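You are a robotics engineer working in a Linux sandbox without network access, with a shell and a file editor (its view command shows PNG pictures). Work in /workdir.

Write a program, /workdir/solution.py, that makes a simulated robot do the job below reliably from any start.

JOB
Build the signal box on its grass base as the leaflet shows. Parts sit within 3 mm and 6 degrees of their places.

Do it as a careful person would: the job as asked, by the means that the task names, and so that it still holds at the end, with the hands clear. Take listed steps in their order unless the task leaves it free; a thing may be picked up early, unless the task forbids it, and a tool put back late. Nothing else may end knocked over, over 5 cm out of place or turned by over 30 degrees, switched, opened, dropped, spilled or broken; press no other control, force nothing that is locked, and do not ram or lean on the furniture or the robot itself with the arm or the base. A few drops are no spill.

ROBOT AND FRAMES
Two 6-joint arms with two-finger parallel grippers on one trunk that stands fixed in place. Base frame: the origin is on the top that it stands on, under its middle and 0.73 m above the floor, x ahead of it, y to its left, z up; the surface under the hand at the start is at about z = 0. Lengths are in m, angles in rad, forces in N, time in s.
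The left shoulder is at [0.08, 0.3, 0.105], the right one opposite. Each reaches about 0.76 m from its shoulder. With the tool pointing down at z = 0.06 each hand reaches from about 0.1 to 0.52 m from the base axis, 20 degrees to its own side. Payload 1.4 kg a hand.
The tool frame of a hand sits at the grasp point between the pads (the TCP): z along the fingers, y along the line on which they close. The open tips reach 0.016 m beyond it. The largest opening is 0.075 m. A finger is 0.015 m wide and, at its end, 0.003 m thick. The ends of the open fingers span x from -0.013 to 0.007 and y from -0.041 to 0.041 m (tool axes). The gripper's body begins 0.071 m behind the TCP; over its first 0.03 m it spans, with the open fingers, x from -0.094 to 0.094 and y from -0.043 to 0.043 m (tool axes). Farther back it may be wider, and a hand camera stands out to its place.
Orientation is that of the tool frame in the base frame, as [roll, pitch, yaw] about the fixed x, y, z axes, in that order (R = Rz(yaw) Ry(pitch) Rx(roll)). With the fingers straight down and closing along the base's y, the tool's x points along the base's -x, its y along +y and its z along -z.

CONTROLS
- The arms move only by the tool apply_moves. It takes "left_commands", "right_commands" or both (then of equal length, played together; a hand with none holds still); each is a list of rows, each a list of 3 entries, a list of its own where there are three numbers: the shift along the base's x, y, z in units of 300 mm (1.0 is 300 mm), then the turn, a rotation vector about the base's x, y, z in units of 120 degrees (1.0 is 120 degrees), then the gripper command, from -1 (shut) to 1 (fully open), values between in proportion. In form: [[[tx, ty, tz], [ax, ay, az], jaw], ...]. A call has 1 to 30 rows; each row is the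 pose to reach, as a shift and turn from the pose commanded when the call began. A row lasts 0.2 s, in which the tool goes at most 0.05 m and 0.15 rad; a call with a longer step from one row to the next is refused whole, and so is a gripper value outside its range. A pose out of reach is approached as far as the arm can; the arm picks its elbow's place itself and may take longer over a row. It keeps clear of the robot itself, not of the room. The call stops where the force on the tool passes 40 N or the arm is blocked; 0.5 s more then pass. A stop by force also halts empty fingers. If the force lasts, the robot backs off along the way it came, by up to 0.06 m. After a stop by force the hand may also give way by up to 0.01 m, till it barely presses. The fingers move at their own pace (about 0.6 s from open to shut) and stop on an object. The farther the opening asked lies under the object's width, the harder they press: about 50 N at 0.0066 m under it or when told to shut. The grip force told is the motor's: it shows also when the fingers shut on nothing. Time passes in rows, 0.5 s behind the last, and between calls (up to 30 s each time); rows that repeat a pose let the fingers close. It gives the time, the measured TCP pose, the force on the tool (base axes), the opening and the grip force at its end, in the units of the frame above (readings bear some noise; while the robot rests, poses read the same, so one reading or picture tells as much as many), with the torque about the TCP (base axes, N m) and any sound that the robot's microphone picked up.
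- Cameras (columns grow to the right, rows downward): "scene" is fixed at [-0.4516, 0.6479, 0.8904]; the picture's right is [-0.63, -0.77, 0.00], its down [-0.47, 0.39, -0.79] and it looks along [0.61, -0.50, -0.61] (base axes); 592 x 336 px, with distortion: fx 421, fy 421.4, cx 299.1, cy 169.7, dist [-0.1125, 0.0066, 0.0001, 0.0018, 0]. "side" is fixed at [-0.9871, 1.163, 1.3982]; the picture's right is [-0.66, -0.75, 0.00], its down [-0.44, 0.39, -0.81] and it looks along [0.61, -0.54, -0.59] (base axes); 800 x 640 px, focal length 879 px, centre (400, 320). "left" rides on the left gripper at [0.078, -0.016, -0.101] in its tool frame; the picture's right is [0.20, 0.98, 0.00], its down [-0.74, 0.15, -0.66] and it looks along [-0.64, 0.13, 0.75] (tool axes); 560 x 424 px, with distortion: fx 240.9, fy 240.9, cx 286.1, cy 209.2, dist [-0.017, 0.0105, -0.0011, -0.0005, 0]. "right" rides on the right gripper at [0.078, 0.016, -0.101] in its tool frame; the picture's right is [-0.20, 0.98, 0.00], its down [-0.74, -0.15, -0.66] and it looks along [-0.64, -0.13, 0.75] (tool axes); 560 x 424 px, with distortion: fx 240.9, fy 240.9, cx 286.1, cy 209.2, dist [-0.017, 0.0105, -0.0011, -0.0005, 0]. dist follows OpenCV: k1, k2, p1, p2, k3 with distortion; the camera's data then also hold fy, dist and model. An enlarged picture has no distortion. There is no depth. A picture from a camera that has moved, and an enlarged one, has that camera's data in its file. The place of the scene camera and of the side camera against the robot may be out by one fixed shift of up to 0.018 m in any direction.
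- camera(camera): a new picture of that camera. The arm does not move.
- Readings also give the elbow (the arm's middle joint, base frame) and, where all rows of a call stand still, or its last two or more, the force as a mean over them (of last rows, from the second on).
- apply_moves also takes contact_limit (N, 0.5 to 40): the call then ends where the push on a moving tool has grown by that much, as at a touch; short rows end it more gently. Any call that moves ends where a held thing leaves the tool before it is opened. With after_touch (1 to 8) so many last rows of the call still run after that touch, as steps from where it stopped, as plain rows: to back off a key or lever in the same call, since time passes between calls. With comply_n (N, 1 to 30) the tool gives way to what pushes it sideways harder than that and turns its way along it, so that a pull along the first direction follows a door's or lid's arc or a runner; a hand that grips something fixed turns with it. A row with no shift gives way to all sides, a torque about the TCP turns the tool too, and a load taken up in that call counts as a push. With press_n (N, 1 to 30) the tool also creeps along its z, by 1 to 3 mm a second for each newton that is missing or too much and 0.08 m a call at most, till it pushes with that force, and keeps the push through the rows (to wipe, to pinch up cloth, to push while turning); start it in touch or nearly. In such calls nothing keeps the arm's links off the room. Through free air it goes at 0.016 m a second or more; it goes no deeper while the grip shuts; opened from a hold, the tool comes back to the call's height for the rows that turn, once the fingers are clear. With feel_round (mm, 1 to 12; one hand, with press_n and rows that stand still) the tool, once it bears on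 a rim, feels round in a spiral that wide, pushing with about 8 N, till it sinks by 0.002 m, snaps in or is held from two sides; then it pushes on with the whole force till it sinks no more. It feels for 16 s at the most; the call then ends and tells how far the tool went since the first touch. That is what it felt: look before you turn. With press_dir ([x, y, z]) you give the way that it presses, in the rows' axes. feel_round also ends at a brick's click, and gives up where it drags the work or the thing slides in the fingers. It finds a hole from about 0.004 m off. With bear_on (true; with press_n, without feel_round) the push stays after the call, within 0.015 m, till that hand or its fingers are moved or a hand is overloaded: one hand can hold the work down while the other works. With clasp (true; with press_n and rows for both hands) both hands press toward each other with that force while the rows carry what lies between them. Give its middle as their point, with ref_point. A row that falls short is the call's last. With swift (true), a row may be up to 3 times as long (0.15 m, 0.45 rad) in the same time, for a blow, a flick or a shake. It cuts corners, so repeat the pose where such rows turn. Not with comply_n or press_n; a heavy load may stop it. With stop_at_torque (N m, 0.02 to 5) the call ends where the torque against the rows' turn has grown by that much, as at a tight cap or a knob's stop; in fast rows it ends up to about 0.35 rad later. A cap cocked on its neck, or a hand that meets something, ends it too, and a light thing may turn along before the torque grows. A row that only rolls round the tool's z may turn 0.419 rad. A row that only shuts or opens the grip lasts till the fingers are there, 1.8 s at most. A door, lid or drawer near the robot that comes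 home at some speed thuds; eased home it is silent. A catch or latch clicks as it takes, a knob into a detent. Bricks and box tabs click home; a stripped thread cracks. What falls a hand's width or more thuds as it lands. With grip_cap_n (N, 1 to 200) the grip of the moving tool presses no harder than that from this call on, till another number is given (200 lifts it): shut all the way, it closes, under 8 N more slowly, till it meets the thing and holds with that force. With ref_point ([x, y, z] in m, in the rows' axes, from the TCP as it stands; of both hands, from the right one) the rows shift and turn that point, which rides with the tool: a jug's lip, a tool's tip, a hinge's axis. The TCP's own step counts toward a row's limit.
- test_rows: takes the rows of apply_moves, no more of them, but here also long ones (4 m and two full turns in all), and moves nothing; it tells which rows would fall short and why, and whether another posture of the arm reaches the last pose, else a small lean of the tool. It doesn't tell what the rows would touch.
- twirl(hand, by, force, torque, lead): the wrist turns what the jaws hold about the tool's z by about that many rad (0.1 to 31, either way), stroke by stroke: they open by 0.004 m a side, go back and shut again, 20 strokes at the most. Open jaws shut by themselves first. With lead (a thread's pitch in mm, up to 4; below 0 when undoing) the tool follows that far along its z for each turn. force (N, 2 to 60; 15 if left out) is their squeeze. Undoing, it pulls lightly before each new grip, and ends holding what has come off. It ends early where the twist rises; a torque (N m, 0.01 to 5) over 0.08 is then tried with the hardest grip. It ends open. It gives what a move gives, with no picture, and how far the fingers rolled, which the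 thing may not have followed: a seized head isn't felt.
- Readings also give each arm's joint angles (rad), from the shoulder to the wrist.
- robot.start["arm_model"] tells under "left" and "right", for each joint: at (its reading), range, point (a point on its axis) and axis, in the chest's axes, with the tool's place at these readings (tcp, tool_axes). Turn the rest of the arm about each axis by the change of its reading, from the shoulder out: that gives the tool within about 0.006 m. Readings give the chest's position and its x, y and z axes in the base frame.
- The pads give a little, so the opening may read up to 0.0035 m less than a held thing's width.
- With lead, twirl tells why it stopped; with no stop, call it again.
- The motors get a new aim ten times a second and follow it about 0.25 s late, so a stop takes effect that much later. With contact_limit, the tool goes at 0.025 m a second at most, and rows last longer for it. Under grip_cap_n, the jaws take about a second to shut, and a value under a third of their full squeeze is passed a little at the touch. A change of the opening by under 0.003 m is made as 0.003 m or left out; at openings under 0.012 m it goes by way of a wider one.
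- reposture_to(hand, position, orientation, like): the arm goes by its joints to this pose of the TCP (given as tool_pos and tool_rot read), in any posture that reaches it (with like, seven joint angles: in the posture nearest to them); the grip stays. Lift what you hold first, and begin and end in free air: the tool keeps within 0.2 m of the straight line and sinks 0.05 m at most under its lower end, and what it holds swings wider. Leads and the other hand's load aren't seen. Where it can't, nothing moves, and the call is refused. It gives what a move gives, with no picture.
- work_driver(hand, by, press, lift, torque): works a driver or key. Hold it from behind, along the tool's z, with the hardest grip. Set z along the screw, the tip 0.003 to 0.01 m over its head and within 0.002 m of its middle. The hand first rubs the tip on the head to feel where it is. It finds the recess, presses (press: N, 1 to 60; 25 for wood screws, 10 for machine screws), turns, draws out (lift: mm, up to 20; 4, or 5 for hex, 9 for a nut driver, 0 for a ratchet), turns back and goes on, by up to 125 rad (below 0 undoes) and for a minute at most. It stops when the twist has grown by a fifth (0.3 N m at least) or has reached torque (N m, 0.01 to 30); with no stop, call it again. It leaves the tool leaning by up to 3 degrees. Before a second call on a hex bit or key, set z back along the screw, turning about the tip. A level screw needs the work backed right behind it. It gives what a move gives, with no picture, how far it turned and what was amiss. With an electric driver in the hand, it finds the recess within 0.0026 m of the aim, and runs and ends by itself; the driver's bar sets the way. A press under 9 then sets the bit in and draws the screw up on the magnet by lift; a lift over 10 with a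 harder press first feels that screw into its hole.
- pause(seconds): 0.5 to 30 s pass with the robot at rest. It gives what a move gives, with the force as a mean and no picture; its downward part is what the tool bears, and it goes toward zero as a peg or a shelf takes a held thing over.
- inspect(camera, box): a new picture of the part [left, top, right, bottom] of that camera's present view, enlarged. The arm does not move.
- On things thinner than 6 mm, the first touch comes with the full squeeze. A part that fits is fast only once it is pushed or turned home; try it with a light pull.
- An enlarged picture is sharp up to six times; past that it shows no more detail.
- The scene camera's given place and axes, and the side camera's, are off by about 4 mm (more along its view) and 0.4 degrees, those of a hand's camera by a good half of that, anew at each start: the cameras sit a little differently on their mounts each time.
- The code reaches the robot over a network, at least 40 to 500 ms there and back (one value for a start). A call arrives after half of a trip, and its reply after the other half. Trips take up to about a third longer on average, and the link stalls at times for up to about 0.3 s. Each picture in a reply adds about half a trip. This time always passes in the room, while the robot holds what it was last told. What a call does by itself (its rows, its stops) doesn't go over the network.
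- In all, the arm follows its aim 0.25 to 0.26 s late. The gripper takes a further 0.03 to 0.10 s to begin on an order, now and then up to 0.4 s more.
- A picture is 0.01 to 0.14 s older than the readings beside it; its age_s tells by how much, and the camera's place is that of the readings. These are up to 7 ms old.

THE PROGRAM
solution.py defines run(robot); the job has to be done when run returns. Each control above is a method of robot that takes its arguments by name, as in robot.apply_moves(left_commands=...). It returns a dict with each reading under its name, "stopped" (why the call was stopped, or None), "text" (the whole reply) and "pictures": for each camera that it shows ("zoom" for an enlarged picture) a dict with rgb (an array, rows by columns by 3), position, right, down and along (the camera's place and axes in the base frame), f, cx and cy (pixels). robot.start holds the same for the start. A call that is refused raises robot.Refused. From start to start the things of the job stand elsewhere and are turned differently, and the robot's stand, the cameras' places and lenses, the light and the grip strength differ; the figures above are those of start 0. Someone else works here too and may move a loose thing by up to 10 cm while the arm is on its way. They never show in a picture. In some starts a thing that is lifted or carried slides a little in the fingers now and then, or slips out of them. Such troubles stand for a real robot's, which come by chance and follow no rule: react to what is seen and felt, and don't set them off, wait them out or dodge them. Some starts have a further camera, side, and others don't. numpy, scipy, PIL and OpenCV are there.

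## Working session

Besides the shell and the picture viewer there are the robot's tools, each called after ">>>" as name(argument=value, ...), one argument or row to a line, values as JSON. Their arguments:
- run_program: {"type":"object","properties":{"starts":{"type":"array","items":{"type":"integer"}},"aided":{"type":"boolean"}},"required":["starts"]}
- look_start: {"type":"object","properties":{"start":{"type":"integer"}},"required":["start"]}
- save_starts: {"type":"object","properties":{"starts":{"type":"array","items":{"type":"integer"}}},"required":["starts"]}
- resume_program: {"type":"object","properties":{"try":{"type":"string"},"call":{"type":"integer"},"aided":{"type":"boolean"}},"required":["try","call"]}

Start 0 reads:
time: 0.0
left_tool_pos: [0.3997, 0.2963, 0.1301]
left_tool_rot: [-3.133, 0.007, -3.133]
left_ft_force: [-0.5, -0.1, -0.7]
left_torque: [-0.01, -0.02, 0.0]
left_opening: 0.075
left_gripper_force: 0.0
left_joint angles: [0.003, 0.433, 0.0, 1.274, 1.426, 1.562, 0.012]
left_elbow: [0.1911, 0.2991, 0.345]
right_tool_pos: [0.3993, -0.2973, 0.1305]
right_tool_rot: [3.134, 0.007, 3.135]
right_ft_force: [0.4, -0.2, -0.2]
right_torque: [0.02, -0.01, -0.03]
right_opening: 0.075
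right_gripper_force: 0.1
right_joint angles: [0.003, 0.433, 0.0, 1.272, 1.429, 1.564, 0.01]
right_elbow: [0.191, -0.2989, 0.345]
chest position: [-0.0, 0.0001, 0.1052]
chest axes: [[1.0, 0.0, 0.0], [0.0, 1.0, 0.0], [0.0, 0.0, 1.0]]
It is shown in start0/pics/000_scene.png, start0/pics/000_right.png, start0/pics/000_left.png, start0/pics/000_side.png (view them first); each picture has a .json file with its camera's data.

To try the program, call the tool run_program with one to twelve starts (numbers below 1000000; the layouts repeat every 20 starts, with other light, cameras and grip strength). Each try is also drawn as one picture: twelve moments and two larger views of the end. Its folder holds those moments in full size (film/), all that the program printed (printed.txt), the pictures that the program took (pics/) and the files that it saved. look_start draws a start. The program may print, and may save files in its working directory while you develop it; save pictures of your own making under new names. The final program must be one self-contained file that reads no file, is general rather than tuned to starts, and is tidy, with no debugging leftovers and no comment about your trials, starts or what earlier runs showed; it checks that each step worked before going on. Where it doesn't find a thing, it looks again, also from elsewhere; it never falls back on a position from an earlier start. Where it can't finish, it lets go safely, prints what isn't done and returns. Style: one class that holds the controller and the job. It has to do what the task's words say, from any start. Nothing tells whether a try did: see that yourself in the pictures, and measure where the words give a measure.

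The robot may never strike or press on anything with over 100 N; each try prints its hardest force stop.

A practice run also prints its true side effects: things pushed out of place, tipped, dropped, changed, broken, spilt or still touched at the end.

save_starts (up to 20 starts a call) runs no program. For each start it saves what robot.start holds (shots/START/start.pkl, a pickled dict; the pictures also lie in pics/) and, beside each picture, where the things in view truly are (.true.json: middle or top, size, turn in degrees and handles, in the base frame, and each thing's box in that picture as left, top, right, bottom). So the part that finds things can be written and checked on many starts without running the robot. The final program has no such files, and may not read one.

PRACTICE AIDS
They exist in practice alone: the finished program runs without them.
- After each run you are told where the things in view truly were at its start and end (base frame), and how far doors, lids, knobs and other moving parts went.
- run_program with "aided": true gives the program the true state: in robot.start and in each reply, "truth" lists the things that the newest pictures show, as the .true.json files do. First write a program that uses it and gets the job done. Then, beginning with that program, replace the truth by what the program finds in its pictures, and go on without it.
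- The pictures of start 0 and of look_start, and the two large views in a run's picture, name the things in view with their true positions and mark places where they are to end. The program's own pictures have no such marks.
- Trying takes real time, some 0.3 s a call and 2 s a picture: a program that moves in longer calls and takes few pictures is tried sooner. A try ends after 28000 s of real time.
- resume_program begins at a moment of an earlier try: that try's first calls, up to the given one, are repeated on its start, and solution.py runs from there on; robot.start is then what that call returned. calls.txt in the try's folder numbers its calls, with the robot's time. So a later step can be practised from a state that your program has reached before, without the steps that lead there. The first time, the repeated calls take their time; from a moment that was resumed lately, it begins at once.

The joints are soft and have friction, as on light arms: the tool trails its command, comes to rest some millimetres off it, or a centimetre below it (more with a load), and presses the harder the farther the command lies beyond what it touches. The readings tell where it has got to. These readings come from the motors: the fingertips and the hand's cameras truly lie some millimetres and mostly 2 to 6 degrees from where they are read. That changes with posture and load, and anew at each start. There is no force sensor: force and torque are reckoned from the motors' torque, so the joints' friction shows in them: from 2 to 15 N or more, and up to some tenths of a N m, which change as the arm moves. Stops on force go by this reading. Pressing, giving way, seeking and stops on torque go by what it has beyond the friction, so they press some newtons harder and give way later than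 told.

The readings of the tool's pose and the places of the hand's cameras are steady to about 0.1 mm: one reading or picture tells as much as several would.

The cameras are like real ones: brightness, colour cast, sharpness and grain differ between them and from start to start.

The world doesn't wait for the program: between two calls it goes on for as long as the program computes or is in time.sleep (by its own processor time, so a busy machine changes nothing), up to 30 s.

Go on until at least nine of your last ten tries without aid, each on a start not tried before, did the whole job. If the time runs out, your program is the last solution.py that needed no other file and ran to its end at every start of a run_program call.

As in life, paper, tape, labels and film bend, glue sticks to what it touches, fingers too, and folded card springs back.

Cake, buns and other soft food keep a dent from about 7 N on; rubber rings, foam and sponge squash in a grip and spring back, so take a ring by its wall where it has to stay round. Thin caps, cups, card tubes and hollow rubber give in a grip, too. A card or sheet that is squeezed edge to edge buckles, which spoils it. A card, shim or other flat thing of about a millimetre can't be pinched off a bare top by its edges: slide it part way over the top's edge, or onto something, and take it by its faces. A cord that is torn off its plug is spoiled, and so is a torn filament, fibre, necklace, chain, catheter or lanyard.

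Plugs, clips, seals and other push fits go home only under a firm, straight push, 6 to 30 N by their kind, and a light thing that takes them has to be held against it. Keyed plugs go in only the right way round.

```bash
cd /workdir; ls -laR . | head -50; cat start0/pics/*.json; nproc; free -g; python3 -V
```

```text
.:
total 16
drwxr-xr-x  4 agent agent 4096 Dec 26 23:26 .
drwxr-xr-x 22 root  root  4096 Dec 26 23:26 ..
drwxr-xr-x  2 agent agent 4096 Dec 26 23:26 pics
drwxr-xr-x  3 agent agent 4096 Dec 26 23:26 start0

./pics:
total 8
drwxr-xr-x 2 agent agent 4096 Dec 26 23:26 .
drwxr-xr-x 4 agent agent 4096 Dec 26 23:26 ..

./start0:
total 12
drwxr-xr-x 3 agent agent 4096 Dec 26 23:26 .
drwxr-xr-x 4 agent agent 4096 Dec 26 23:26 ..
drwxr-xr-x 2 agent agent 4096 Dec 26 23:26 pics

./start0/pics:
total 1908
drwxr-xr-x 2 agent agent   4096 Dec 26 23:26 .
drwxr-xr-x 3 agent agent   4096 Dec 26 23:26 ..
-rw-r--r-- 1 agent agent    275 Jan  1  1970 000_left.json
-rw-r--r-- 1 agent agent 323207 Jan  1  1970 000_left.png
-rw-r--r-- 1 agent agent    279 Jan  1  1970 000_right.json
-rw-r--r-- 1 agent agent 380172 Jan  1  1970 000_right.png
-rw-r--r-- 1 agent agent    278 Jan  1  1970 000_scene.json
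-rw-r--r-- 1 agent agent 344447 Jan  1  1970 000_scene.png
-rw-r--r-- 1 agent agent    199 Jan  1  1970 000_side.json
-rw-r--r-- 1 agent agent 872475 Jan  1  1970 000_side.png
{"position": [0.3209, 0.2808, 0.2301], "right": [-0.2093, 0.9778, -0.0115], "down": [0.733, 0.1647, 0.66], "along": [0.6471, 0.1297, -0.7512], "f": 240.9, "cx": 286.1, "cy": 209.2, "fy": 240.9, "dist": [-0.017, 0.0105, -0.0011, -0.0005, 0], "model": "radial", "age_s": 0.035}{"position": [0.3204, -0.2808, 0.2307], "right": [0.2115, 0.9774, 0.0068], "down": [0.7329, -0.1632, 0.6606], "along": [0.6467, -0.1348, -0.7508], "f": 240.9, "cx": 286.1, "cy": 209.2, "fy": 240.9, "dist": [-0.017, 0.0105, -0.0011, -0.0005, 0], "model": "radial", "age_s": 0.043}{"position": [-0.4516, 0.6479, 0.8904], "right": [-0.6337, -0.7735, 0.0], "down": [-0.4708, 0.3857, -0.7935], "along": [0.6138, -0.5029, -0.6086], "f": 421.0, "cx": 299.1, "cy": 169.7, "fy": 421.4, "dist": [-0.1125, 0.0066, 0.0001, 0.0018, 0], "model": "radial", "age_s": 0.072}{"position": [-0.9871, 1.163, 1.3982], "right": [-0.6609, -0.7505, 0.0], "down": [-0.4402, 0.3876, -0.8099], "along": [0.6079, -0.5353, -0.5865], "f": 879.2, "cx": 400.0, "cy": 320.0, "age_s": 0.093}2
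               total        used        free      shared  buff/cache   available
Mem:               3           0           3           0           0           3
Swap:              0           0           0
Python 3.13.15
```

View /workdir/start0/pics/000_scene.png

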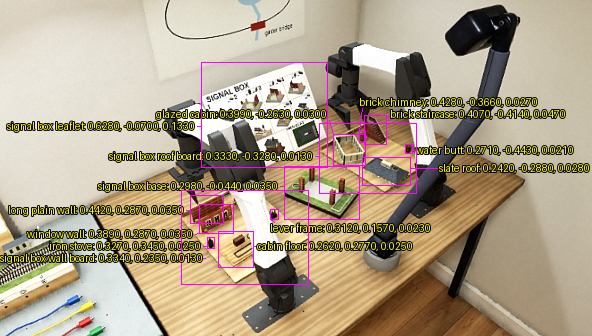

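View /workdir/start0/pics/000_side.png

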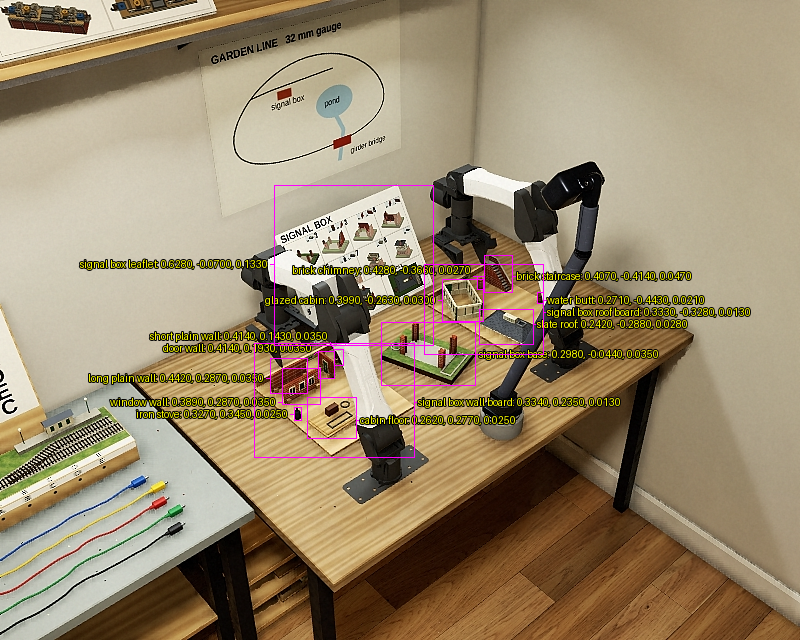

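View /workdir/start0/pics/000_left.png

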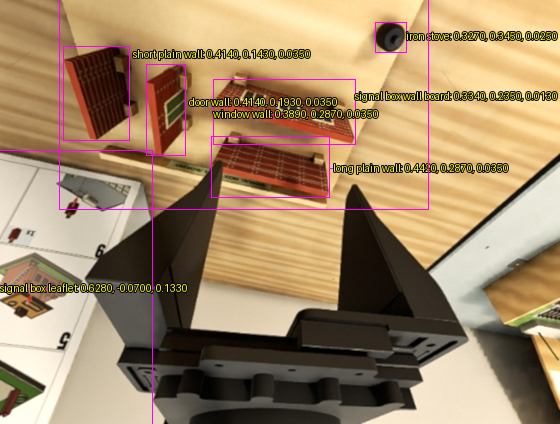

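View /workdir/start0/pics/000_right.png

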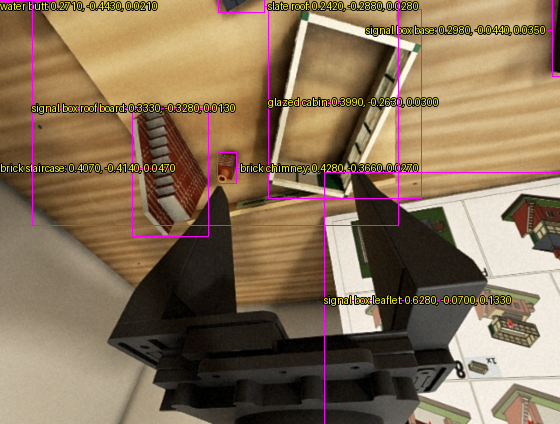

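>>> save_starts(
  starts=[0,1,2,3,4,5,6,7,8,9,10,11,12,13,14,15,16,17,18,19],
)

```text
shots/0: start.pkl, pics/000_scene.true.json, pics/000_right.true.json, pics/000_left.true.json, pics/000_side.true.json
shots/1: start.pkl, pics/000_scene.true.json, pics/000_right.true.json, pics/000_left.true.json, pics/000_side.true.json
shots/2: start.pkl, pics/000_scene.true.json, pics/000_right.true.json, pics/000_left.true.json, pics/000_side.true.json
shots/3: start.pkl, pics/000_scene.true.json, pics/000_right.true.json, pics/000_left.true.json, pics/000_side.true.json
shots/4: start.pkl, pics/000_scene.true.json, pics/000_right.true.json, pics/000_left.true.json, pics/000_side.true.json
shots/5: start.pkl, pics/000_scene.true.json, pics/000_right.true.json, pics/000_left.true.json, pics/000_side.true.json
shots/6: start.pkl, pics/000_scene.true.json, pics/000_right.true.json, pics/000_left.true.json, pics/000_side.true.json
shots/7: start.pkl, pics/000_scene.true.json, pics/000_right.true.json, pics/000_left.true.json, pics/000_side.true.json
shots/8: start.pkl, pics/000_scene.true.json, pics/000_right.true.json, pics/000_left.true.json, pics/000_side.true.json
shots/9: start.pkl, pics/000_scene.true.json, pics/000_right.true.json, pics/000_left.true.json, pics/000_side.true.json
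shots/10: start.pkl, pics/000_scene.true.json, pics/000_right.true.json, pics/000_left.true.json, pics/000_side.true.json
shots/11: start.pkl, pics/000_scene.true.json, pics/000_right.true.json, pics/000_left.true.json, pics/000_side.true.json
shots/12: start.pkl, pics/000_scene.true.json, pics/000_right.true.json, pics/000_left.true.json, pics/000_side.true.json
shots/13: start.pkl, pics/000_scene.true.json, pics/000_right.true.json, pics/000_left.true.json, pics/000_side.true.json
shots/14: start.pkl, pics/000_scene.true.json, pics/000_right.true.json, pics/000_left.true.json, pics/000_side.true.json
shots/15: start.pkl, pics/000_scene.true.json, pics/000_right.true.json, pics/000_left.true.json, pics/000_side.true.json
shots/16: start.pkl, pics/000_scene.true.json, pics/000_right.true.json, pics/000_left.true.json, pics/000_side.true.json
shots/17: start.pkl, pics/000_scene.true.json, pics/000_right.true.json, pics/000_left.true.json, pics/000_side.true.json
shots/18: start.pkl, pics/000_scene.true.json, pics/000_right.true.json, pics/000_left.true.json, pics/000_side.true.json
shots/19: start.pkl, pics/000_scene.true.json, pics/000_right.true.json, pics/000_left.true.json, pics/000_side.true.json
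```

>>> look_start(
  start=1,
)

```text
time: 0.0
left_tool_pos: [0.1789, 0.529, 0.1336]
left_tool_rot: [-3.14, -0.012, -3.131]
left_ft_force: [-0.3, 0.2, 0.5]
left_torque: [0.01, 0.0, 0.0]
left_opening: 0.0751
left_gripper_force: 0.1
left_joint angles: [-0.948, 0.042, 0.0, 1.751, 1.356, 1.58, -0.937]
left_elbow: [0.0781, 0.325, 0.3687]
right_tool_pos: [0.3993, -0.2961, 0.1332]
right_tool_rot: [3.131, 0.007, 3.133]
right_ft_force: [0.1, -0.3, 0.1]
right_torque: [0.0, -0.02, 0.05]
right_opening: 0.0751
right_gripper_force: 0.1
right_joint angles: [0.005, 0.435, 0.0, 1.262, 1.44, 1.56, 0.014]
right_elbow: [0.1909, -0.2992, 0.3449]
chest position: [0.0, -0.0001, 0.1051]
chest axes: [[1.0, 0.0, 0.0], [0.0, 1.0, 0.0], [0.0, 0.0, 1.0]]
pictures: runs/002_start1/pics/000_scene.png, runs/002_start1/pics/000_right.png, runs/002_start1/pics/000_left.png, runs/002_start1/pics/000_side.png
```

```bash
cd /workdir; ls -R shots/0 runs; cat shots/0/pics/000_side.true.json; echo; python3 -c "
import pickle
d=pickle.load(open('shots/0/start.pkl','rb'))
for k,v in d.items():
    if k=='pictures':
        for c,p in v.items(): print(c,{a:(b if a!='rgb' else b.shape) for a,b in p.items()})
    else: print(k,':',v)
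"; pip list 2>/dev/null
```

```text
runs:
002_start1

runs/002_start1:
pics

runs/002_start1/pics:
000_left.json
000_left.png
000_right.json
000_right.png
000_scene.json
000_scene.png
000_side.json
000_side.png

shots/0:
pics
start.pkl

shots/0/pics:
000_left.json
000_left.png
000_left.true.json
000_right.json
000_right.png
000_right.true.json
000_scene.json
000_scene.png
000_scene.true.json
000_side.json
000_side.png
000_side.true.json
{"time_s": 0.0, "things": [{"name": "signal box base", "centre": [0.298, -0.044, 0.035], "size": [0.204, 0.132, 0.07], "yaw": -161.0, "tilt": 0, "foot_top_z": [0.0, 0.07], "box": [381, 322, 475, 385]}, {"name": "brick staircase", "centre": [0.407, -0.414, 0.047], "size": [0.022, 0.086, 0.078], "yaw": -88.0, "tilt": 0, "foot_top_z": [0.008, 0.086], "box": [484, 255, 512, 292]}, {"name": "window wall", "centre": [0.389, 0.287, 0.035], "size": [0.103, 0.005, 0.054], "yaw": -90.0, "tilt": 0, "foot_top_z": [0.008, 0.062], "box": [282, 368, 320, 404]}, {"name": "long plain wall", "centre": [0.442, 0.287, 0.035], "size": [0.103, 0.005, 0.054], "yaw": -90.0, "tilt": 0, "foot_top_z": [0.008, 0.062], "box": [270, 358, 307, 393]}, {"name": "door wall", "centre": [0.414, 0.193, 0.035], "size": [0.055, 0.005, 0.054], "yaw": 0.0, "tilt": 0, "foot_top_z": [0.008, 0.062], "box": [318, 351, 334, 378]}, {"name": "short plain wall", "centre": [0.414, 0.143, 0.035], "size": [0.055, 0.005, 0.054], "yaw": 0.0, "tilt": 0, "foot_top_z": [0.008, 0.062], "box": [334, 349, 343, 365]}, {"name": "cabin floor", "centre": [0.262, 0.277, 0.025], "size": [0.124, 0.076, 0.033], "yaw": -87.0, "tilt": 0, "foot_top_z": [0.008, 0.041], "box": [307, 397, 356, 438]}, {"name": "lever frame", "centre": [0.312, 0.157, 0.023], "size": [0.056, 0.014, 0.03], "yaw": -96.0, "tilt": 0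, "foot_top_z": [0.008, 0.038]}, {"name": "iron stove", "centre": [0.327, 0.345, 0.025], "size": [0.015, 0.015, 0.033], "yaw": -27.0, "tilt": 0, "foot_top_z": [0.008, 0.041], "box": [294, 407, 301, 420]}, {"name": "glazed cabin", "centre": [0.399, -0.263, 0.03], "size": [0.124, 0.076, 0.044], "yaw": -26.0, "tilt": 0, "foot_top_z": [0.008, 0.052], "box": [442, 279, 483, 321]}, {"name": "slate roof", "centre": [0.242, -0.288, 0.028], "size": [0.136, 0.088, 0.04], "yaw": -171.0, "tilt": 0, "foot_top_z": [0.008, 0.048], "box": [479, 309, 533, 344]}, {"name": "brick chimney", "centre": [0.428, -0.366, 0.027], "size": [0.014, 0.014, 0.038], "yaw": 160.0, "tilt": 0, "foot_top_z": [0.008, 0.046], "box": [477, 276, 484, 289]}, {"name": "water butt", "centre": [0.271, -0.443, 0.021], "size": [0.019, 0.019, 0.026], "yaw": 151.0, "tilt": 0, "foot_top_z": [0.008, 0.034], "box": [537, 292, 543, 303]}, {"name": "signal box roof board", "centre": [0.333, -0.328, 0.013], "size": [0.25, 0.31, 0.026], "yaw": -88.0, "tilt": 0, "foot_top_z": [0.0, 0.026], "box": [424, 264, 543, 354]}, {"name": "signal box wall board", "centre": [0.334, 0.235, 0.013], "size": [0.25, 0.31, 0.026], "yaw": -90.0, "tilt": 0, "foot_top_z": [0.0, 0.026], "box": [254, 343, 414, 457]}, {"name": "signal box leaflet", "centre": [0.628, -0.07, 0.133], "size": [0.42, 0.193, 0.265], "yaw": -89.0, "tilt": 0, "foot_top_z": [0.0, 0.265], "box": [274, 185, 433, 345]}]}
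stopped : None
text : time: 0.0
left_tool_pos: [0.3997, 0.2963, 0.1301]
left_tool_rot: [-3.133, 0.007, -3.133]
left_ft_force: [-0.5, -0.1, -0.7]
left_torque: [-0.01, -0.02, 0.0]
left_opening: 0.075
left_gripper_force: 0.0
left_joint angles: [0.003, 0.433, 0.0, 1.274, 1.426, 1.562, 0.012]
left_elbow: [0.1911, 0.2991, 0.345]
right_tool_pos: [0.3993, -0.2973, 0.1305]
right_tool_rot: [3.134, 0.007, 3.135]
right_ft_force: [0.4, -0.2, -0.2]
right_torque: [0.02, -0.01, -0.03]
right_opening: 0.075
right_gripper_force: 0.1
right_joint angles: [0.003, 0.433, 0.0, 1.272, 1.429, 1.564, 0.01]
right_elbow: [0.191, -0.2989, 0.345]
chest position: [-0.0, 0.0001, 0.1052]
chest axes: [[1.0, 0.0, 0.0], [0.0, 1.0, 0.0], [0.0, 0.0, 1.0]]
time : 0.0
left_tool_pos : [0.3997, 0.2963, 0.1301]
left_tool_rot : [-3.133, 0.007, -3.133]
left_ft_force : [-0.5, -0.1, -0.7]
left_torque : [-0.01, -0.02, 0.0]
left_opening : 0.075
left_gripper_force : 0.0
left_joint angles : [0.003, 0.433, 0.0, 1.274, 1.426, 1.562, 0.012]
left_elbow : [0.1911, 0.2991, 0.345]
right_tool_pos : [0.3993, -0.2973, 0.1305]
right_tool_rot : [3.134, 0.007, 3.135]
right_ft_force : [0.4, -0.2, -0.2]
right_torque : [0.02, -0.01, -0.03]
right_opening : 0.075
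right_gripper_force : 0.1
right_joint angles : [0.003, 0.433, 0.0, 1.272, 1.429, 1.564, 0.01]
right_elbow : [0.191, -0.2989, 0.345]
chest position : [-0.0, 0.0001, 0.1052]
chest axes : [[1.0, 0.0, 0.0], [0.0, 1.0, 0.0], [0.0, 0.0, 1.0]]
scene {'position': array([-0.4516,  0.6479,  0.8904]), 'right': array([-0.6337, -0.7735,  0.    ]), 'down': array([-0.4708,  0.3857, -0.7935]), 'along': array([ 0.6138, -0.5029, -0.6086]), 'f': 421.0, 'cx': 299.1, 'cy': 169.7, 'fy': 421.4, 'dist': array([-1.125e-01,  6.600e-03,  1.000e-04,  1.800e-03,  0.000e+00]), 'model': 'radial', 'age_s': 0.072, 'rgb': (336, 592, 3)}
right {'position': array([ 0.3204, -0.2808,  0.2307]), 'right': array([0.2115, 0.9774, 0.0068]), 'down': array([ 0.7329, -0.1632,  0.6606]), 'along': array([ 0.6467, -0.1348, -0.7508]), 'f': 240.9, 'cx': 286.1, 'cy': 209.2, 'fy': 240.9, 'dist': array([-0.017 ,  0.0105, -0.0011, -0.0005,  0.    ]), 'model': 'radial', 'age_s': 0.043, 'rgb': (424, 560, 3)}
left {'position': array([0.3209, 0.2808, 0.2301]), 'right': array([-0.2093,  0.9778, -0.0115]), 'down': array([0.733 , 0.1647, 0.66  ]), 'along': array([ 0.6471,  0.1297, -0.7512]), 'f': 240.9, 'cx': 286.1, 'cy': 209.2, 'fy': 240.9, 'dist': array([-0.017 ,  0.0105, -0.0011, -0.0005,  0.    ]), 'model': 'radial', 'age_s': 0.035, 'rgb': (424, 560, 3)}
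side {'position': array([-0.9871,  1.163 ,  1.3982]), 'right': array([-0.6609, -0.7505,  0.    ]), 'down': array([-0.4402,  0.3876, -0.8099]), 'along': array([ 0.6079, -0.5353, -0.5865]), 'f': 879.2, 'cx': 400.0, 'cy': 320.0, 'age_s': 0.093, 'rgb': (640, 800, 3)}
arm_model : {'left': {'at': [0.00419, 0.43354, 0.0, 1.27392, 1.42663, 1.56155, 0.01257], 'range': [[-2.58309, 3.01942], [-1.53589, 2.05949], [0.0, 0.0], [0.03491, 3.05433], [-1.53589, 1.53589], [0.03491, 3.10669], [-2.05949, 2.05949]], 'point': [[0.06, 0.3, -0.0409], [0.08, 0.2999, 0.0], [0.08, 0.2999, 0.0], [0.1909, 0.2994, 0.2396], [0.4418, 0.2984, 0.2657], [0.4818, 0.2982, 0.192], [0.4426, 0.2981, 0.1564]], 'axis': [[0.0, 0.0, -1.0], [0.0042, 1.0, 0.0], [0.0, 0.0, 0.0], [0.0042, 1.0, 0.0], [0.0042, 1.0, 0.0], [1.0, -0.0042, 0.0076], [-0.0076, 0.0093, 0.9999]], 'slides': [False, False, False, False, False, False, False], 'tcp': [0.3996, 0.2965, 0.0251], 'tool_axes': [[-0.9999, -0.0083, -0.0075], [-0.0083, 0.9999, -0.0094], [0.0076, -0.0093, -0.9999]]}, 'right': {'at': [0.00384, 0.43319, 0.0, 1.272, 1.42908, 1.56416, 0.01117], 'range': [[-2.58309, 3.01942], [-1.53589, 2.05949], [0.0, 0.0], [0.03491, 3.05433], [-1.53589, 1.53589], [0.03491, 3.10669], [-2.05949, 2.05949]], 'point': [[0.06, -0.3, -0.0409], [0.08, -0.2999, 0.0], [0.08, -0.2999, 0.0], [0.1908, -0.2995, 0.2396], [0.4417, -0.2985, 0.2662], [0.4817, -0.2984, 0.1925], [0.4425, -0.2983, 0.157]], 'axis': [[0.0, 0.0, 1.0], [-0.0038, 1.0, 0.0], [0.0, 0.0, 0.0], [-0.0038, 1.0, 0.0], [-0.0038, 1.0, 0.0], [-1.0, -0.0038, -0.0072], [0.0072, 0.0066, -1.0]], 'slides': [False, False, False, False, False, False, False], 'tcp': [0.3994, -0.2971, 0.0256], 'tool_axes': [[-1.0, 0.0073, -0.0071], [0.0073, 1.0, 0.0066], [0.0072, 0.0066, -1.0]]}}
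```

View /workdir/runs/002_start1/pics/000_side.png

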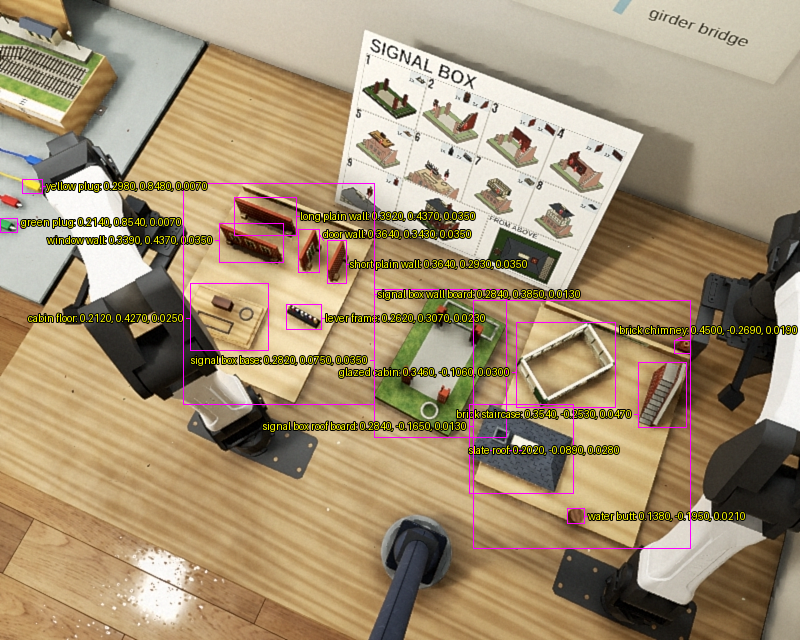

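```bash
cd /workdir; cat > lst.py <<'E'
import json,glob,pickle
for s in range(20):
    T={}
    for f in glob.glob(f'shots/{s}/pics/*.true.json'):
        for t in json.load(open(f))['things']: T[t['name']]=t
    d=pickle.load(open(f'shots/{s}/start.pkl','rb'))
    print('--',s,d['left_tool_pos'],d['right_tool_pos'],{c:(p['rgb'].shape[:2],p['position'].round(2).tolist(),p['f']) for c,p in d['pictures'].items()})
    for n in sorted(T):
        t=T[n]; print('   %-24s'%n,t['centre'],t['size'],t['yaw'],t['tilt'],t['foot_top_z'], {k:v for k,v in t.items() if k not in('name','centre','size','yaw','tilt','foot_top_z','box')} or '')
E
python3 lst.py > lst.txt; head -150 lst.txt
```

```text
-- 0 [0.3997, 0.2963, 0.1301] [0.3993, -0.2973, 0.1305] {'scene': ((336, 592), [-0.45, 0.65, 0.89], 421.0), 'right': ((424, 560), [0.32, -0.28, 0.23], 240.9), 'left': ((424, 560), [0.32, 0.28, 0.23], 240.9), 'side': ((640, 800), [-0.99, 1.16, 1.4], 879.2)}
   brick chimney            [0.428, -0.366, 0.027] [0.014, 0.014, 0.038] 160.0 0 [0.008, 0.046] 
   brick staircase          [0.407, -0.414, 0.047] [0.022, 0.086, 0.078] -88.0 0 [0.008, 0.086] 
   cabin floor              [0.262, 0.277, 0.025] [0.124, 0.076, 0.033] -87.0 0 [0.008, 0.041] 
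   door wall                [0.414, 0.193, 0.035] [0.055, 0.005, 0.054] 0.0 0 [0.008, 0.062] 
   glazed cabin             [0.399, -0.263, 0.03] [0.124, 0.076, 0.044] -26.0 0 [0.008, 0.052] 
   iron stove               [0.327, 0.345, 0.025] [0.015, 0.015, 0.033] -27.0 0 [0.008, 0.041] 
   lever frame              [0.312, 0.157, 0.023] [0.056, 0.014, 0.03] -96.0 0 [0.008, 0.038] 
   long plain wall          [0.442, 0.287, 0.035] [0.103, 0.005, 0.054] -90.0 0 [0.008, 0.062] 
   short plain wall         [0.414, 0.143, 0.035] [0.055, 0.005, 0.054] 0.0 0 [0.008, 0.062] 
   signal box base          [0.298, -0.044, 0.035] [0.204, 0.132, 0.07] -161.0 0 [0.0, 0.07] 
   signal box leaflet       [0.628, -0.07, 0.133] [0.42, 0.193, 0.265] -89.0 0 [0.0, 0.265] 
   signal box roof board    [0.333, -0.328, 0.013] [0.25, 0.31, 0.026] -88.0 0 [0.0, 0.026] 
   signal box wall board    [0.334, 0.235, 0.013] [0.25, 0.31, 0.026] -90.0 0 [0.0, 0.026] 
   slate roof               [0.242, -0.288, 0.028] [0.136, 0.088, 0.04] -171.0 0 [0.008, 0.048] 
   water butt               [0.271, -0.443, 0.021] [0.019, 0.019, 0.026] 151.0 0 [0.008, 0.034] 
   window wall              [0.389, 0.287, 0.035] [0.103, 0.005, 0.054] -90.0 0 [0.008, 0.062] 
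-- 1 [0.1789, 0.529, 0.1336] [0.3993, -0.2961, 0.1332] {'scene': ((336, 592), [0.56, 0.79, 0.72], 375.2), 'right': ((424, 560), [0.32, -0.28, 0.23], 240.9), 'left': ((424, 560), [0.1, 0.51, 0.23], 240.9), 'side': ((640, 800), [-0.02, 0.02, 1.07], 693.4)}
   brick chimney            [0.45, -0.269, 0.019] [0.014, 0.014, 0.038] 180.0 0 [0.0, 0.038] 
   brick staircase          [0.354, -0.253, 0.047] [0.022, 0.086, 0.078] -90.0 0 [0.008, 0.086] 
   cabin floor              [0.212, 0.427, 0.025] [0.124, 0.076, 0.033] -87.0 0 [0.008, 0.041] 
   door wall                [0.364, 0.343, 0.035] [0.055, 0.005, 0.054] 0.0 0 [0.008, 0.062] 
   glazed cabin             [0.346, -0.106, 0.03] [0.124, 0.076, 0.044] 141.0 0 [0.008, 0.052] 
   green plug               [0.214, 0.854, 0.007] [0.014, 0.014, 0.046] -90.0 90 [0.0, 0.014] 
   lever frame              [0.262, 0.307, 0.023] [0.056, 0.014, 0.03] -96.0 0 [0.008, 0.038] 
   long plain wall          [0.392, 0.437, 0.035] [0.103, 0.005, 0.054] -90.0 0 [0.008, 0.062] 
   short plain wall         [0.364, 0.293, 0.035] [0.055, 0.005, 0.054] 0.0 0 [0.008, 0.062] 
   signal box base          [0.282, 0.075, 0.035] [0.204, 0.132, 0.07] -5.0 0 [0.0, 0.07] 
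   signal box roof board    [0.284, -0.165, 0.013] [0.25, 0.31, 0.026] -90.0 0 [0.0, 0.026] 
   signal box wall board    [0.284, 0.385, 0.013] [0.25, 0.31, 0.026] -90.0 0 [0.0, 0.026] 
   slate roof               [0.202, -0.089, 0.028] [0.136, 0.088, 0.04] 90.0 0 [0.008, 0.048] 
   water butt               [0.138, -0.195, 0.021] [0.019, 0.019, 0.026] 64.0 0 [0.008, 0.034] 
   window wall              [0.339, 0.437, 0.035] [0.103, 0.005, 0.054] -90.0 0 [0.008, 0.062] 
   yellow plug              [0.298, 0.848, 0.007] [0.014, 0.014, 0.046] -90.0 90 [0.0, 0.014] 
-- 2 [0.3993, 0.2966, 0.13] [0.3992, -0.2976, 0.1309] {'scene': ((336, 592), [0.09, 0.58, 0.77], 346.4), 'right': ((424, 560), [0.32, -0.28, 0.23], 240.9), 'left': ((424, 560), [0.32, 0.28, 0.23], 240.9), 'side': ((640, 800), [-0.59, 1.06, 1.01], 879.2)}
   brick chimney            [0.435, -0.325, 0.027] [0.014, 0.014, 0.038] -118.0 0 [0.008, 0.046] 
   brick staircase          [0.407, -0.415, 0.047] [0.022, 0.086, 0.078] -90.0 0 [0.008, 0.086] 
   cabin floor              [0.262, 0.277, 0.025] [0.124, 0.076, 0.033] -87.0 0 [0.008, 0.041] 
   door wall                [0.414, 0.193, 0.035] [0.055, 0.005, 0.054] 0.0 0 [0.008, 0.062] 
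   glazed cabin             [0.415, -0.246, 0.03] [0.124, 0.076, 0.044] 167.0 0 [0.008, 0.052] 
   lever frame              [0.312, 0.157, 0.023] [0.056, 0.014, 0.03] -96.0 0 [0.008, 0.038] 
   long plain wall          [0.442, 0.287, 0.035] [0.103, 0.005, 0.054] -90.0 0 [0.008, 0.062] 
   short plain wall         [0.414, 0.143, 0.035] [0.055, 0.005, 0.054] 0.0 0 [0.008, 0.062] 
   signal box base          [0.341, -0.046, 0.035] [0.204, 0.132, 0.07] -158.0 0 [0.0, 0.07] 
   signal box leaflet       [0.618, -0.015, 0.133] [0.42, 0.193, 0.265] -90.0 0 [0.0, 0.265] 
   signal box roof board    [0.337, -0.327, 0.013] [0.25, 0.31, 0.026] -90.0 0 [0.0, 0.026] 
   signal box wall board    [0.334, 0.235, 0.013] [0.25, 0.31, 0.026] -90.0 0 [0.0, 0.026] 
   slate roof               [0.251, -0.262, 0.028] [0.136, 0.088, 0.04] 16.0 0 [0.008, 0.048] 
   water butt               [0.195, -0.391, 0.021] [0.019, 0.019, 0.026] 115.0 0 [0.008, 0.034] 
   window wall              [0.389, 0.287, 0.035] [0.103, 0.005, 0.054] -90.0 0 [0.008, 0.062] 
   yellow plug              [0.348, 0.698, 0.007] [0.014, 0.014, 0.046] -90.0 90 [0.0, 0.014] 
-- 3 [0.399, 0.2963, 0.1196] [0.4, -0.2967, 0.1306] {'scene': ((336, 592), [-0.15, 0.8, 0.96], 421.0), 'right': ((424, 560), [0.32, -0.28, 0.23], 240.9), 'left': ((424, 560), [0.32, 0.28, 0.22], 240.9), 'side': ((640, 800), [-0.13, -0.51, 0.84], 683.7)}
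   brick chimney            [0.405, -0.206, 0.007] [0.014, 0.014, 0.038] -99.0 90 [0.0, 0.014] 
   brick staircase          [0.362, -0.448, 0.047] [0.022, 0.086, 0.078] -102.0 0 [0.008, 0.086] 
   cabin floor              [0.262, 0.277, 0.025] [0.124, 0.076, 0.033] -87.0 0 [0.008, 0.041] 
   door wall                [0.414, 0.193, 0.035] [0.055, 0.005, 0.054] 0.0 0 [0.008, 0.062] 
   glazed cabin             [0.41, -0.357, 0.03] [0.124, 0.076, 0.044] -99.0 0 [0.008, 0.052] 
   iron stove               [0.155, 0.136, 0.017] [0.015, 0.015, 0.033] 164.0 0 [0.0, 0.033] 
   lever frame              [0.312, 0.157, 0.023] [0.056, 0.014, 0.03] -96.0 0 [0.008, 0.038] 
   long plain wall          [0.442, 0.287, 0.035] [0.103, 0.005, 0.054] -90.0 0 [0.008, 0.062] 
   short plain wall         [0.414, 0.143, 0.035] [0.055, 0.005, 0.054] 0.0 0 [0.008, 0.062] 
   signal box base          [0.258, -0.019, 0.035] [0.204, 0.132, 0.07] 1.0 0 [0.0, 0.07] 
   signal box leaflet       [0.628, -0.048, 0.133] [0.42, 0.193, 0.265] -91.0 0 [0.0, 0.265] 
   signal box roof board    [0.312, -0.347, 0.013] [0.25, 0.31, 0.026] -102.0 0 [0.0, 0.026] 
   signal box wall board    [0.334, 0.235, 0.013] [0.25, 0.31, 0.026] -90.0 0 [0.0, 0.026] 
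   slate roof               [0.278, -0.291, 0.028] [0.136, 0.088, 0.04] -126.0 0 [0.008, 0.048] 
   water butt               [0.173, -0.443, 0.021] [0.019, 0.019, 0.026] -117.0 0 [0.008, 0.034] 
   window wall              [0.389, 0.287, 0.035] [0.103, 0.005, 0.054] -90.0 0 [0.008, 0.062] 
-- 4 [0.3997, 0.2964, 0.1301] [0.3996, -0.2965, 0.1306] {'scene': ((336, 592), [-0.03, 0.65, 0.62], 360.7), 'right': ((424, 560), [0.32, -0.28, 0.23], 240.9), 'left': ((424, 560), [0.32, 0.28, 0.23], 240.9), 'side': ((640, 800), [-1.05, 1.24, 1.24], 879.2)}
   brick chimney            [0.398, -0.24, 0.027] [0.014, 0.014, 0.038] -142.0 0 [0.008, 0.046] 
   brick staircase          [0.375, -0.43, 0.047] [0.022, 0.086, 0.078] -100.0 0 [0.008, 0.086] 
   cabin floor              [0.262, 0.277, 0.025] [0.124, 0.076, 0.033] -87.0 0 [0.008, 0.041] 
   door wall                [0.414, 0.193, 0.035] [0.055, 0.005, 0.054] 0.0 0 [0.008, 0.062] 
   glazed cabin             [0.394, -0.343, 0.03] [0.124, 0.076, 0.044] -161.0 0 [0.008, 0.052] 
   lever frame              [0.312, 0.157, 0.023] [0.056, 0.014, 0.03] -96.0 0 [0.008, 0.038] 
   long plain wall          [0.442, 0.287, 0.035] [0.103, 0.005, 0.054] -90.0 0 [0.008, 0.062] 
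   short plain wall         [0.414, 0.143, 0.035] [0.055, 0.005, 0.054] 0.0 0 [0.008, 0.062] 
   signal box base          [0.287, -0.056, 0.035] [0.204, 0.132, 0.07] 10.0 0 [0.0, 0.07] 
   signal box leaflet       [0.622, -0.043, 0.133] [0.42, 0.193, 0.265] -90.0 0 [0.0, 0.265] 
   signal box roof board    [0.321, -0.331, 0.013] [0.25, 0.31, 0.026] -100.0 0 [0.0, 0.026] 
   signal box wall board    [0.334, 0.235, 0.013] [0.25, 0.31, 0.026] -90.0 0 [0.0, 0.026] 
   slate roof               [0.246, -0.248, 0.028] [0.136, 0.088, 0.04] -172.0 0 [0.008, 0.048] 
   water butt               [0.181, -0.417, 0.021] [0.019, 0.019, 0.026] -14.0 0 [0.008, 0.034] 
   window wall              [0.389, 0.287, 0.035] [0.103, 0.005, 0.054] -90.0 0 [0.008, 0.062] 
   yellow plug              [0.348, 0.698, 0.007] [0.014, 0.014, 0.046] -90.0 90 [0.0, 0.014] 
-- 5 [0.3996, 0.2963, 0.1162] [0.3996, -0.2968, 0.1308] {'scene': ((336, 592), [0.46, 0.76, 1.09], 421.0), 'right': ((424, 560), [0.32, -0.28, 0.23], 240.9), 'left': ((424, 560), [0.32, 0.28, 0.22], 240.9), 'side': ((640, 800), [-0.06, -0.13, 1.38], 879.2)}
   brick chimney            [0.364, -0.47, 0.007] [0.014, 0.014, 0.038] 132.0 90 [0.0, 0.014] 
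   brick staircase          [0.402, -0.403, 0.047] [0.022, 0.086, 0.078] -91.0 0 [0.008, 0.086] 
   cabin floor              [0.262, 0.277, 0.025] [0.124, 0.076, 0.033] -87.0 0 [0.008, 0.041] 
   door wall                [0.414, 0.193, 0.035] [0.055, 0.005, 0.054] 0.0 0 [0.008, 0.062] 
   glazed cabin             [0.405, -0.234, 0.03] [0.124, 0.076, 0.044] -39.0 0 [0.008, 0.052] 
   iron stove               [0.234, 0.155, 0.025] [0.015, 0.015, 0.033] -90.0 0 [0.008, 0.041] 
   lever frame              [0.312, 0.157, 0.023] [0.056, 0.014, 0.03] -96.0 0 [0.008, 0.038] 
   long plain wall          [0.442, 0.287, 0.035] [0.103, 0.005, 0.054] -90.0 0 [0.008, 0.062] 
   short plain wall         [0.414, 0.143, 0.035] [0.055, 0.005, 0.054] 0.0 0 [0.008, 0.062] 
   signal box base          [0.332, -0.047, 0.035] [0.204, 0.132, 0.07] 156.0 0 [0.0, 0.07] 
   signal box leaflet       [0.618, 0.048, 0.133] [0.42, 0.193, 0.265] -94.0 0 [0.0, 0.265] 
   signal box roof board    [0.333, -0.314, 0.013] [0.25, 0.31, 0.026] -91.0 0 [0.0, 0.026] 
   signal box wall board    [0.334, 0.235, 0.013] [0.25, 0.31, 0.026] -90.0 0 [0.0, 0.026] 
   slate roof               [0.245, -0.258, 0.028] [0.136, 0.088, 0.04] 5.0 0 [0.008, 0.048] 
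   water butt               [0.198, -0.392, 0.021] [0.019, 0.019, 0.026] 148.0 0 [0.008, 0.034] 
   window wall              [0.389, 0.287, 0.035] [0.103, 0.005, 0.054] -90.0 0 [0.008, 0.062] 
-- 6 [0.3997, 0.2965, 0.1303] [0.3994, -0.297, 0.131] {'scene': ((336, 592), [-0.07, 0.48, 0.92], 340.2), 'right': ((424, 560), [0.32, -0.28, 0.23], 240.9), 'left': ((424, 560), [0.32, 0.28, 0.23], 240.9), 'side': ((640, 800), [-0.04, -0.12, 1.01], 664.9)}
   brick chimney            [0.355, -0.323, 0.007] [0.014, 0.014, 0.038] -14.0 90 [0.0, 0.014] 
   brick staircase          [0.403, -0.263, 0.047] [0.022, 0.086, 0.078] -87.0 0 [0.008, 0.086] 
   cabin floor              [0.266, 0.434, 0.025] [0.124, 0.076, 0.033] -89.0 0 [0.008, 0.041] 
   door wall                [0.416, 0.346, 0.035] [0.055, 0.005, 0.054] -2.0 0 [0.008, 0.062] 
   glazed cabin             [0.43, -0.095, 0.03] [0.124, 0.076, 0.044] -88.0 0 [0.008, 0.052] 
   iron stove               [0.235, 0.313, 0.025] [0.015, 0.015, 0.033] -92.0 0 [0.008, 0.041] 
   lever frame              [0.313, 0.313, 0.023] [0.056, 0.014, 0.03] -98.0 0 [0.008, 0.038] 
   long plain wall          [0.446, 0.439, 0.035] [0.103, 0.005, 0.054] -92.0 0 [0.008, 0.062] 
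   short plain wall         [0.414, 0.296, 0.035] [0.055, 0.005, 0.054] -2.0 0 [0.008, 0.062] 
   signal box base          [0.248, 0.103, 0.035] [0.204, 0.132, 0.07] -72.0 0 [0.0, 0.07] 
   signal box leaflet       [0.615, 0.121, 0.133] [0.42, 0.193, 0.265] -92.0 0 [0.0, 0.265] 
   signal box roof board    [0.328, -0.179, 0.013] [0.25, 0.31, 0.026] -87.0 0 [0.0, 0.026] 
   signal box wall board    [0.337, 0.39, 0.013] [0.25, 0.31, 0.026] -92.0 0 [0.0, 0.026] 
   slate roof               [0.254, -0.144, 0.028] [0.136, 0.088, 0.04] -83.0 0 [0.008, 0.048] 
   water butt               [0.15, -0.226, 0.01] [0.019, 0.019, 0.026] 149.0 90 [0.0, 0.019] 
   window wall              [0.393, 0.44, 0.035] [0.103, 0.005, 0.054] -92.0 0 [0.008, 0.062] 
-- 7 [0.3993, 0.2966, 0.1319] [0.3998, -0.2972, 0.1307] {'scene': ((336, 592), [0.5, -0.19, 1.02], 340.0), 'right': ((424, 560), [0.32, -0.28, 0.23], 240.9), 'left': ((424, 560), [0.32, 0.28, 0.23], 240.9), 'side': ((640, 800), [-0.58, 0.69, 0.54], 879.2)}
   brick chimney            [0.393, -0.259, 0.007] [0.014, 0.014, 0.038] -20.0 90 [0.0, 0.014] 
   brick staircase          [0.404, -0.503, 0.047] [0.022, 0.086, 0.078] -90.0 0 [0.008, 0.086] 
   cabin floor              [0.262, 0.177, 0.025] [0.124, 0.076, 0.033] -87.0 0 [0.008, 0.041] 
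   door wall                [0.414, 0.093, 0.035] [0.055, 0.005, 0.054] 0.0 0 [0.008, 0.062] 
   glazed cabin             [0.414, -0.424, 0.03] [0.124, 0.076, 0.044] -5.0 0 [0.008, 0.052] 
   iron stove               [0.154, 0.136, 0.017] [0.015, 0.015, 0.033] 90.0 0 [0.0, 0.033] 
   lever frame              [0.312, 0.057, 0.023] [0.056, 0.014, 0.03] -96.0 0 [0.008, 0.038] 
   long plain wall          [0.442, 0.187, 0.035] [0.103, 0.005, 0.054] -90.0 0 [0.008, 0.062] 
   short plain wall         [0.414, 0.043, 0.035] [0.055, 0.005, 0.054] 0.0 0 [0.008, 0.062] 
   signal box base          [0.267, -0.133, 0.035] [0.204, 0.132, 0.07] -111.0 0 [0.0, 0.07] 
   signal box leaflet       [0.621, -0.171, 0.133] [0.42, 0.193, 0.265] -91.0 0 [0.0, 0.265] 
   signal box roof board    [0.334, -0.415, 0.013] [0.25, 0.31, 0.026] -90.0 0 [0.0, 0.026] 
   signal box wall board    [0.334, 0.135, 0.013] [0.25, 0.31, 0.026] -90.0 0 [0.0, 0.026] 
   slate roof               [0.244, -0.468, 0.028] [0.136, 0.088, 0.04] -107.0 0 [0.008, 0.048] 
   water butt               [0.106, -0.468, 0.013] [0.019, 0.019, 0.026] 88.0 0 [0.0, 0.026] 
   window wall              [0.389, 0.187, 0.035] [0.103, 0.005, 0.054] -90.0 0 [0.008, 0.062] 
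-- 8 [0.399, 0.2963, 0.1302] [0.3995, -0.2969, 0.1308] {'scene': ((336, 592), [-0.11, 0.62, 0.63], 379.7), 'right': ((424, 560), [0.32, -0.28, 0.23], 240.9), 'left': ((424, 560), [0.32, 0.28, 0.23], 240.9), 'side': ((640, 800), [0.03, 0.03, 1.05], 696.0)}
   brick chimney            [0.277, -0.423, 0.027] [0.014, 0.014, 0.038] -111.0 0 [0.008, 0.046] 
   brick staircase          [0.396, -0.405, 0.047] [0.022, 0.086, 0.078] -89.0 0 [0.008, 0.086] 
   cabin floor              [0.262, 0.277, 0.025] [0.124, 0.076, 0.033] -87.0 0 [0.008, 0.041] 
   door wall                [0.414, 0.193, 0.035] [0.055, 0.005, 0.054] 0.0 0 [0.008, 0.062] 
   glazed cabin             [0.398, -0.275, 0.03] [0.124, 0.076, 0.044] -92.0 0 [0.008, 0.052] 
   iron stove               [0.157, 0.175, 0.017] [0.015, 0.015, 0.033] 71.0 0 [0.0, 0.033] 
   lever frame              [0.312, 0.157, 0.023] [0.056, 0.014, 0.03] -96.0 0 [0.008, 0.038] 
   long plain wall          [0.442, 0.287, 0.035] [0.103, 0.005, 0.054] -90.0 0 [0.008, 0.062] 
   short plain wall         [0.414, 0.143, 0.035] [0.055, 0.005, 0.054] 0.0 0 [0.008, 0.062] 
   signal box base          [0.244, -0.049, 0.035] [0.204, 0.132, 0.07] -35.0 0 [0.0, 0.07] 
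   signal box leaflet       [0.609, -0.1, 0.133] [0.42, 0.193, 0.265] -91.0 0 [0.0, 0.265] 
   signal box roof board    [0.324, -0.319, 0.013] [0.25, 0.31, 0.026] -89.0 0 [0.0, 0.026] 
   signal box wall board    [0.334, 0.235, 0.013] [0.25, 0.31, 0.026] -90.0 0 [0.0, 0.026] 
```

```bash
cd /workdir; python3 -c "
from PIL import Image
for k in range(2):
    W=Image.new('RGB',(592*3,336*4))
    for i in range(12):
        s=k*12+i
        if s<20: W.paste(Image.open(f'shots/{s}/pics/000_scene.png'),(592*(i%3),336*(i//3)))
    W.save(f'pics/scene{k}.png')
"; python3 -c "import cv2,scipy,numpy;print(cv2.__version__,scipy.__version__,numpy.__version__)"; which gcc g++ cc; python3 -c "import matplotlib"; python3 -c "import numba"; python3 -c "import sklearn"; python3 -c "import torch"
```

```text
4.12.0 1.16.1 2.3.5which: no gcc in (/usr/local/sbin:/usr/local/bin:/usr/sbin:/usr/bin:/sbin:/bin)
which: no g++ in (/usr/local/sbin:/usr/local/bin:/usr/sbin:/usr/bin:/sbin:/bin)
which: no cc in (/usr/local/sbin:/usr/local/bin:/usr/sbin:/usr/bin:/sbin:/bin)
Traceback (most recent call last):
  File "<string>", line 1, in <module>
    import matplotlib
ModuleNotFoundError: No module named 'matplotlib'
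Traceback (most recent call last):
  File "<string>", line 1, in <module>
    import numba
ModuleNotFoundError: No module named 'numba'
Traceback (most recent call last):
  File "<string>", line 1, in <module>
    import sklearn
ModuleNotFoundError: No module named 'sklearn'
Traceback (most recent call last):
  File "<string>", line 1, in <module>
    import torch
ModuleNotFoundError: No module named 'torch'
```

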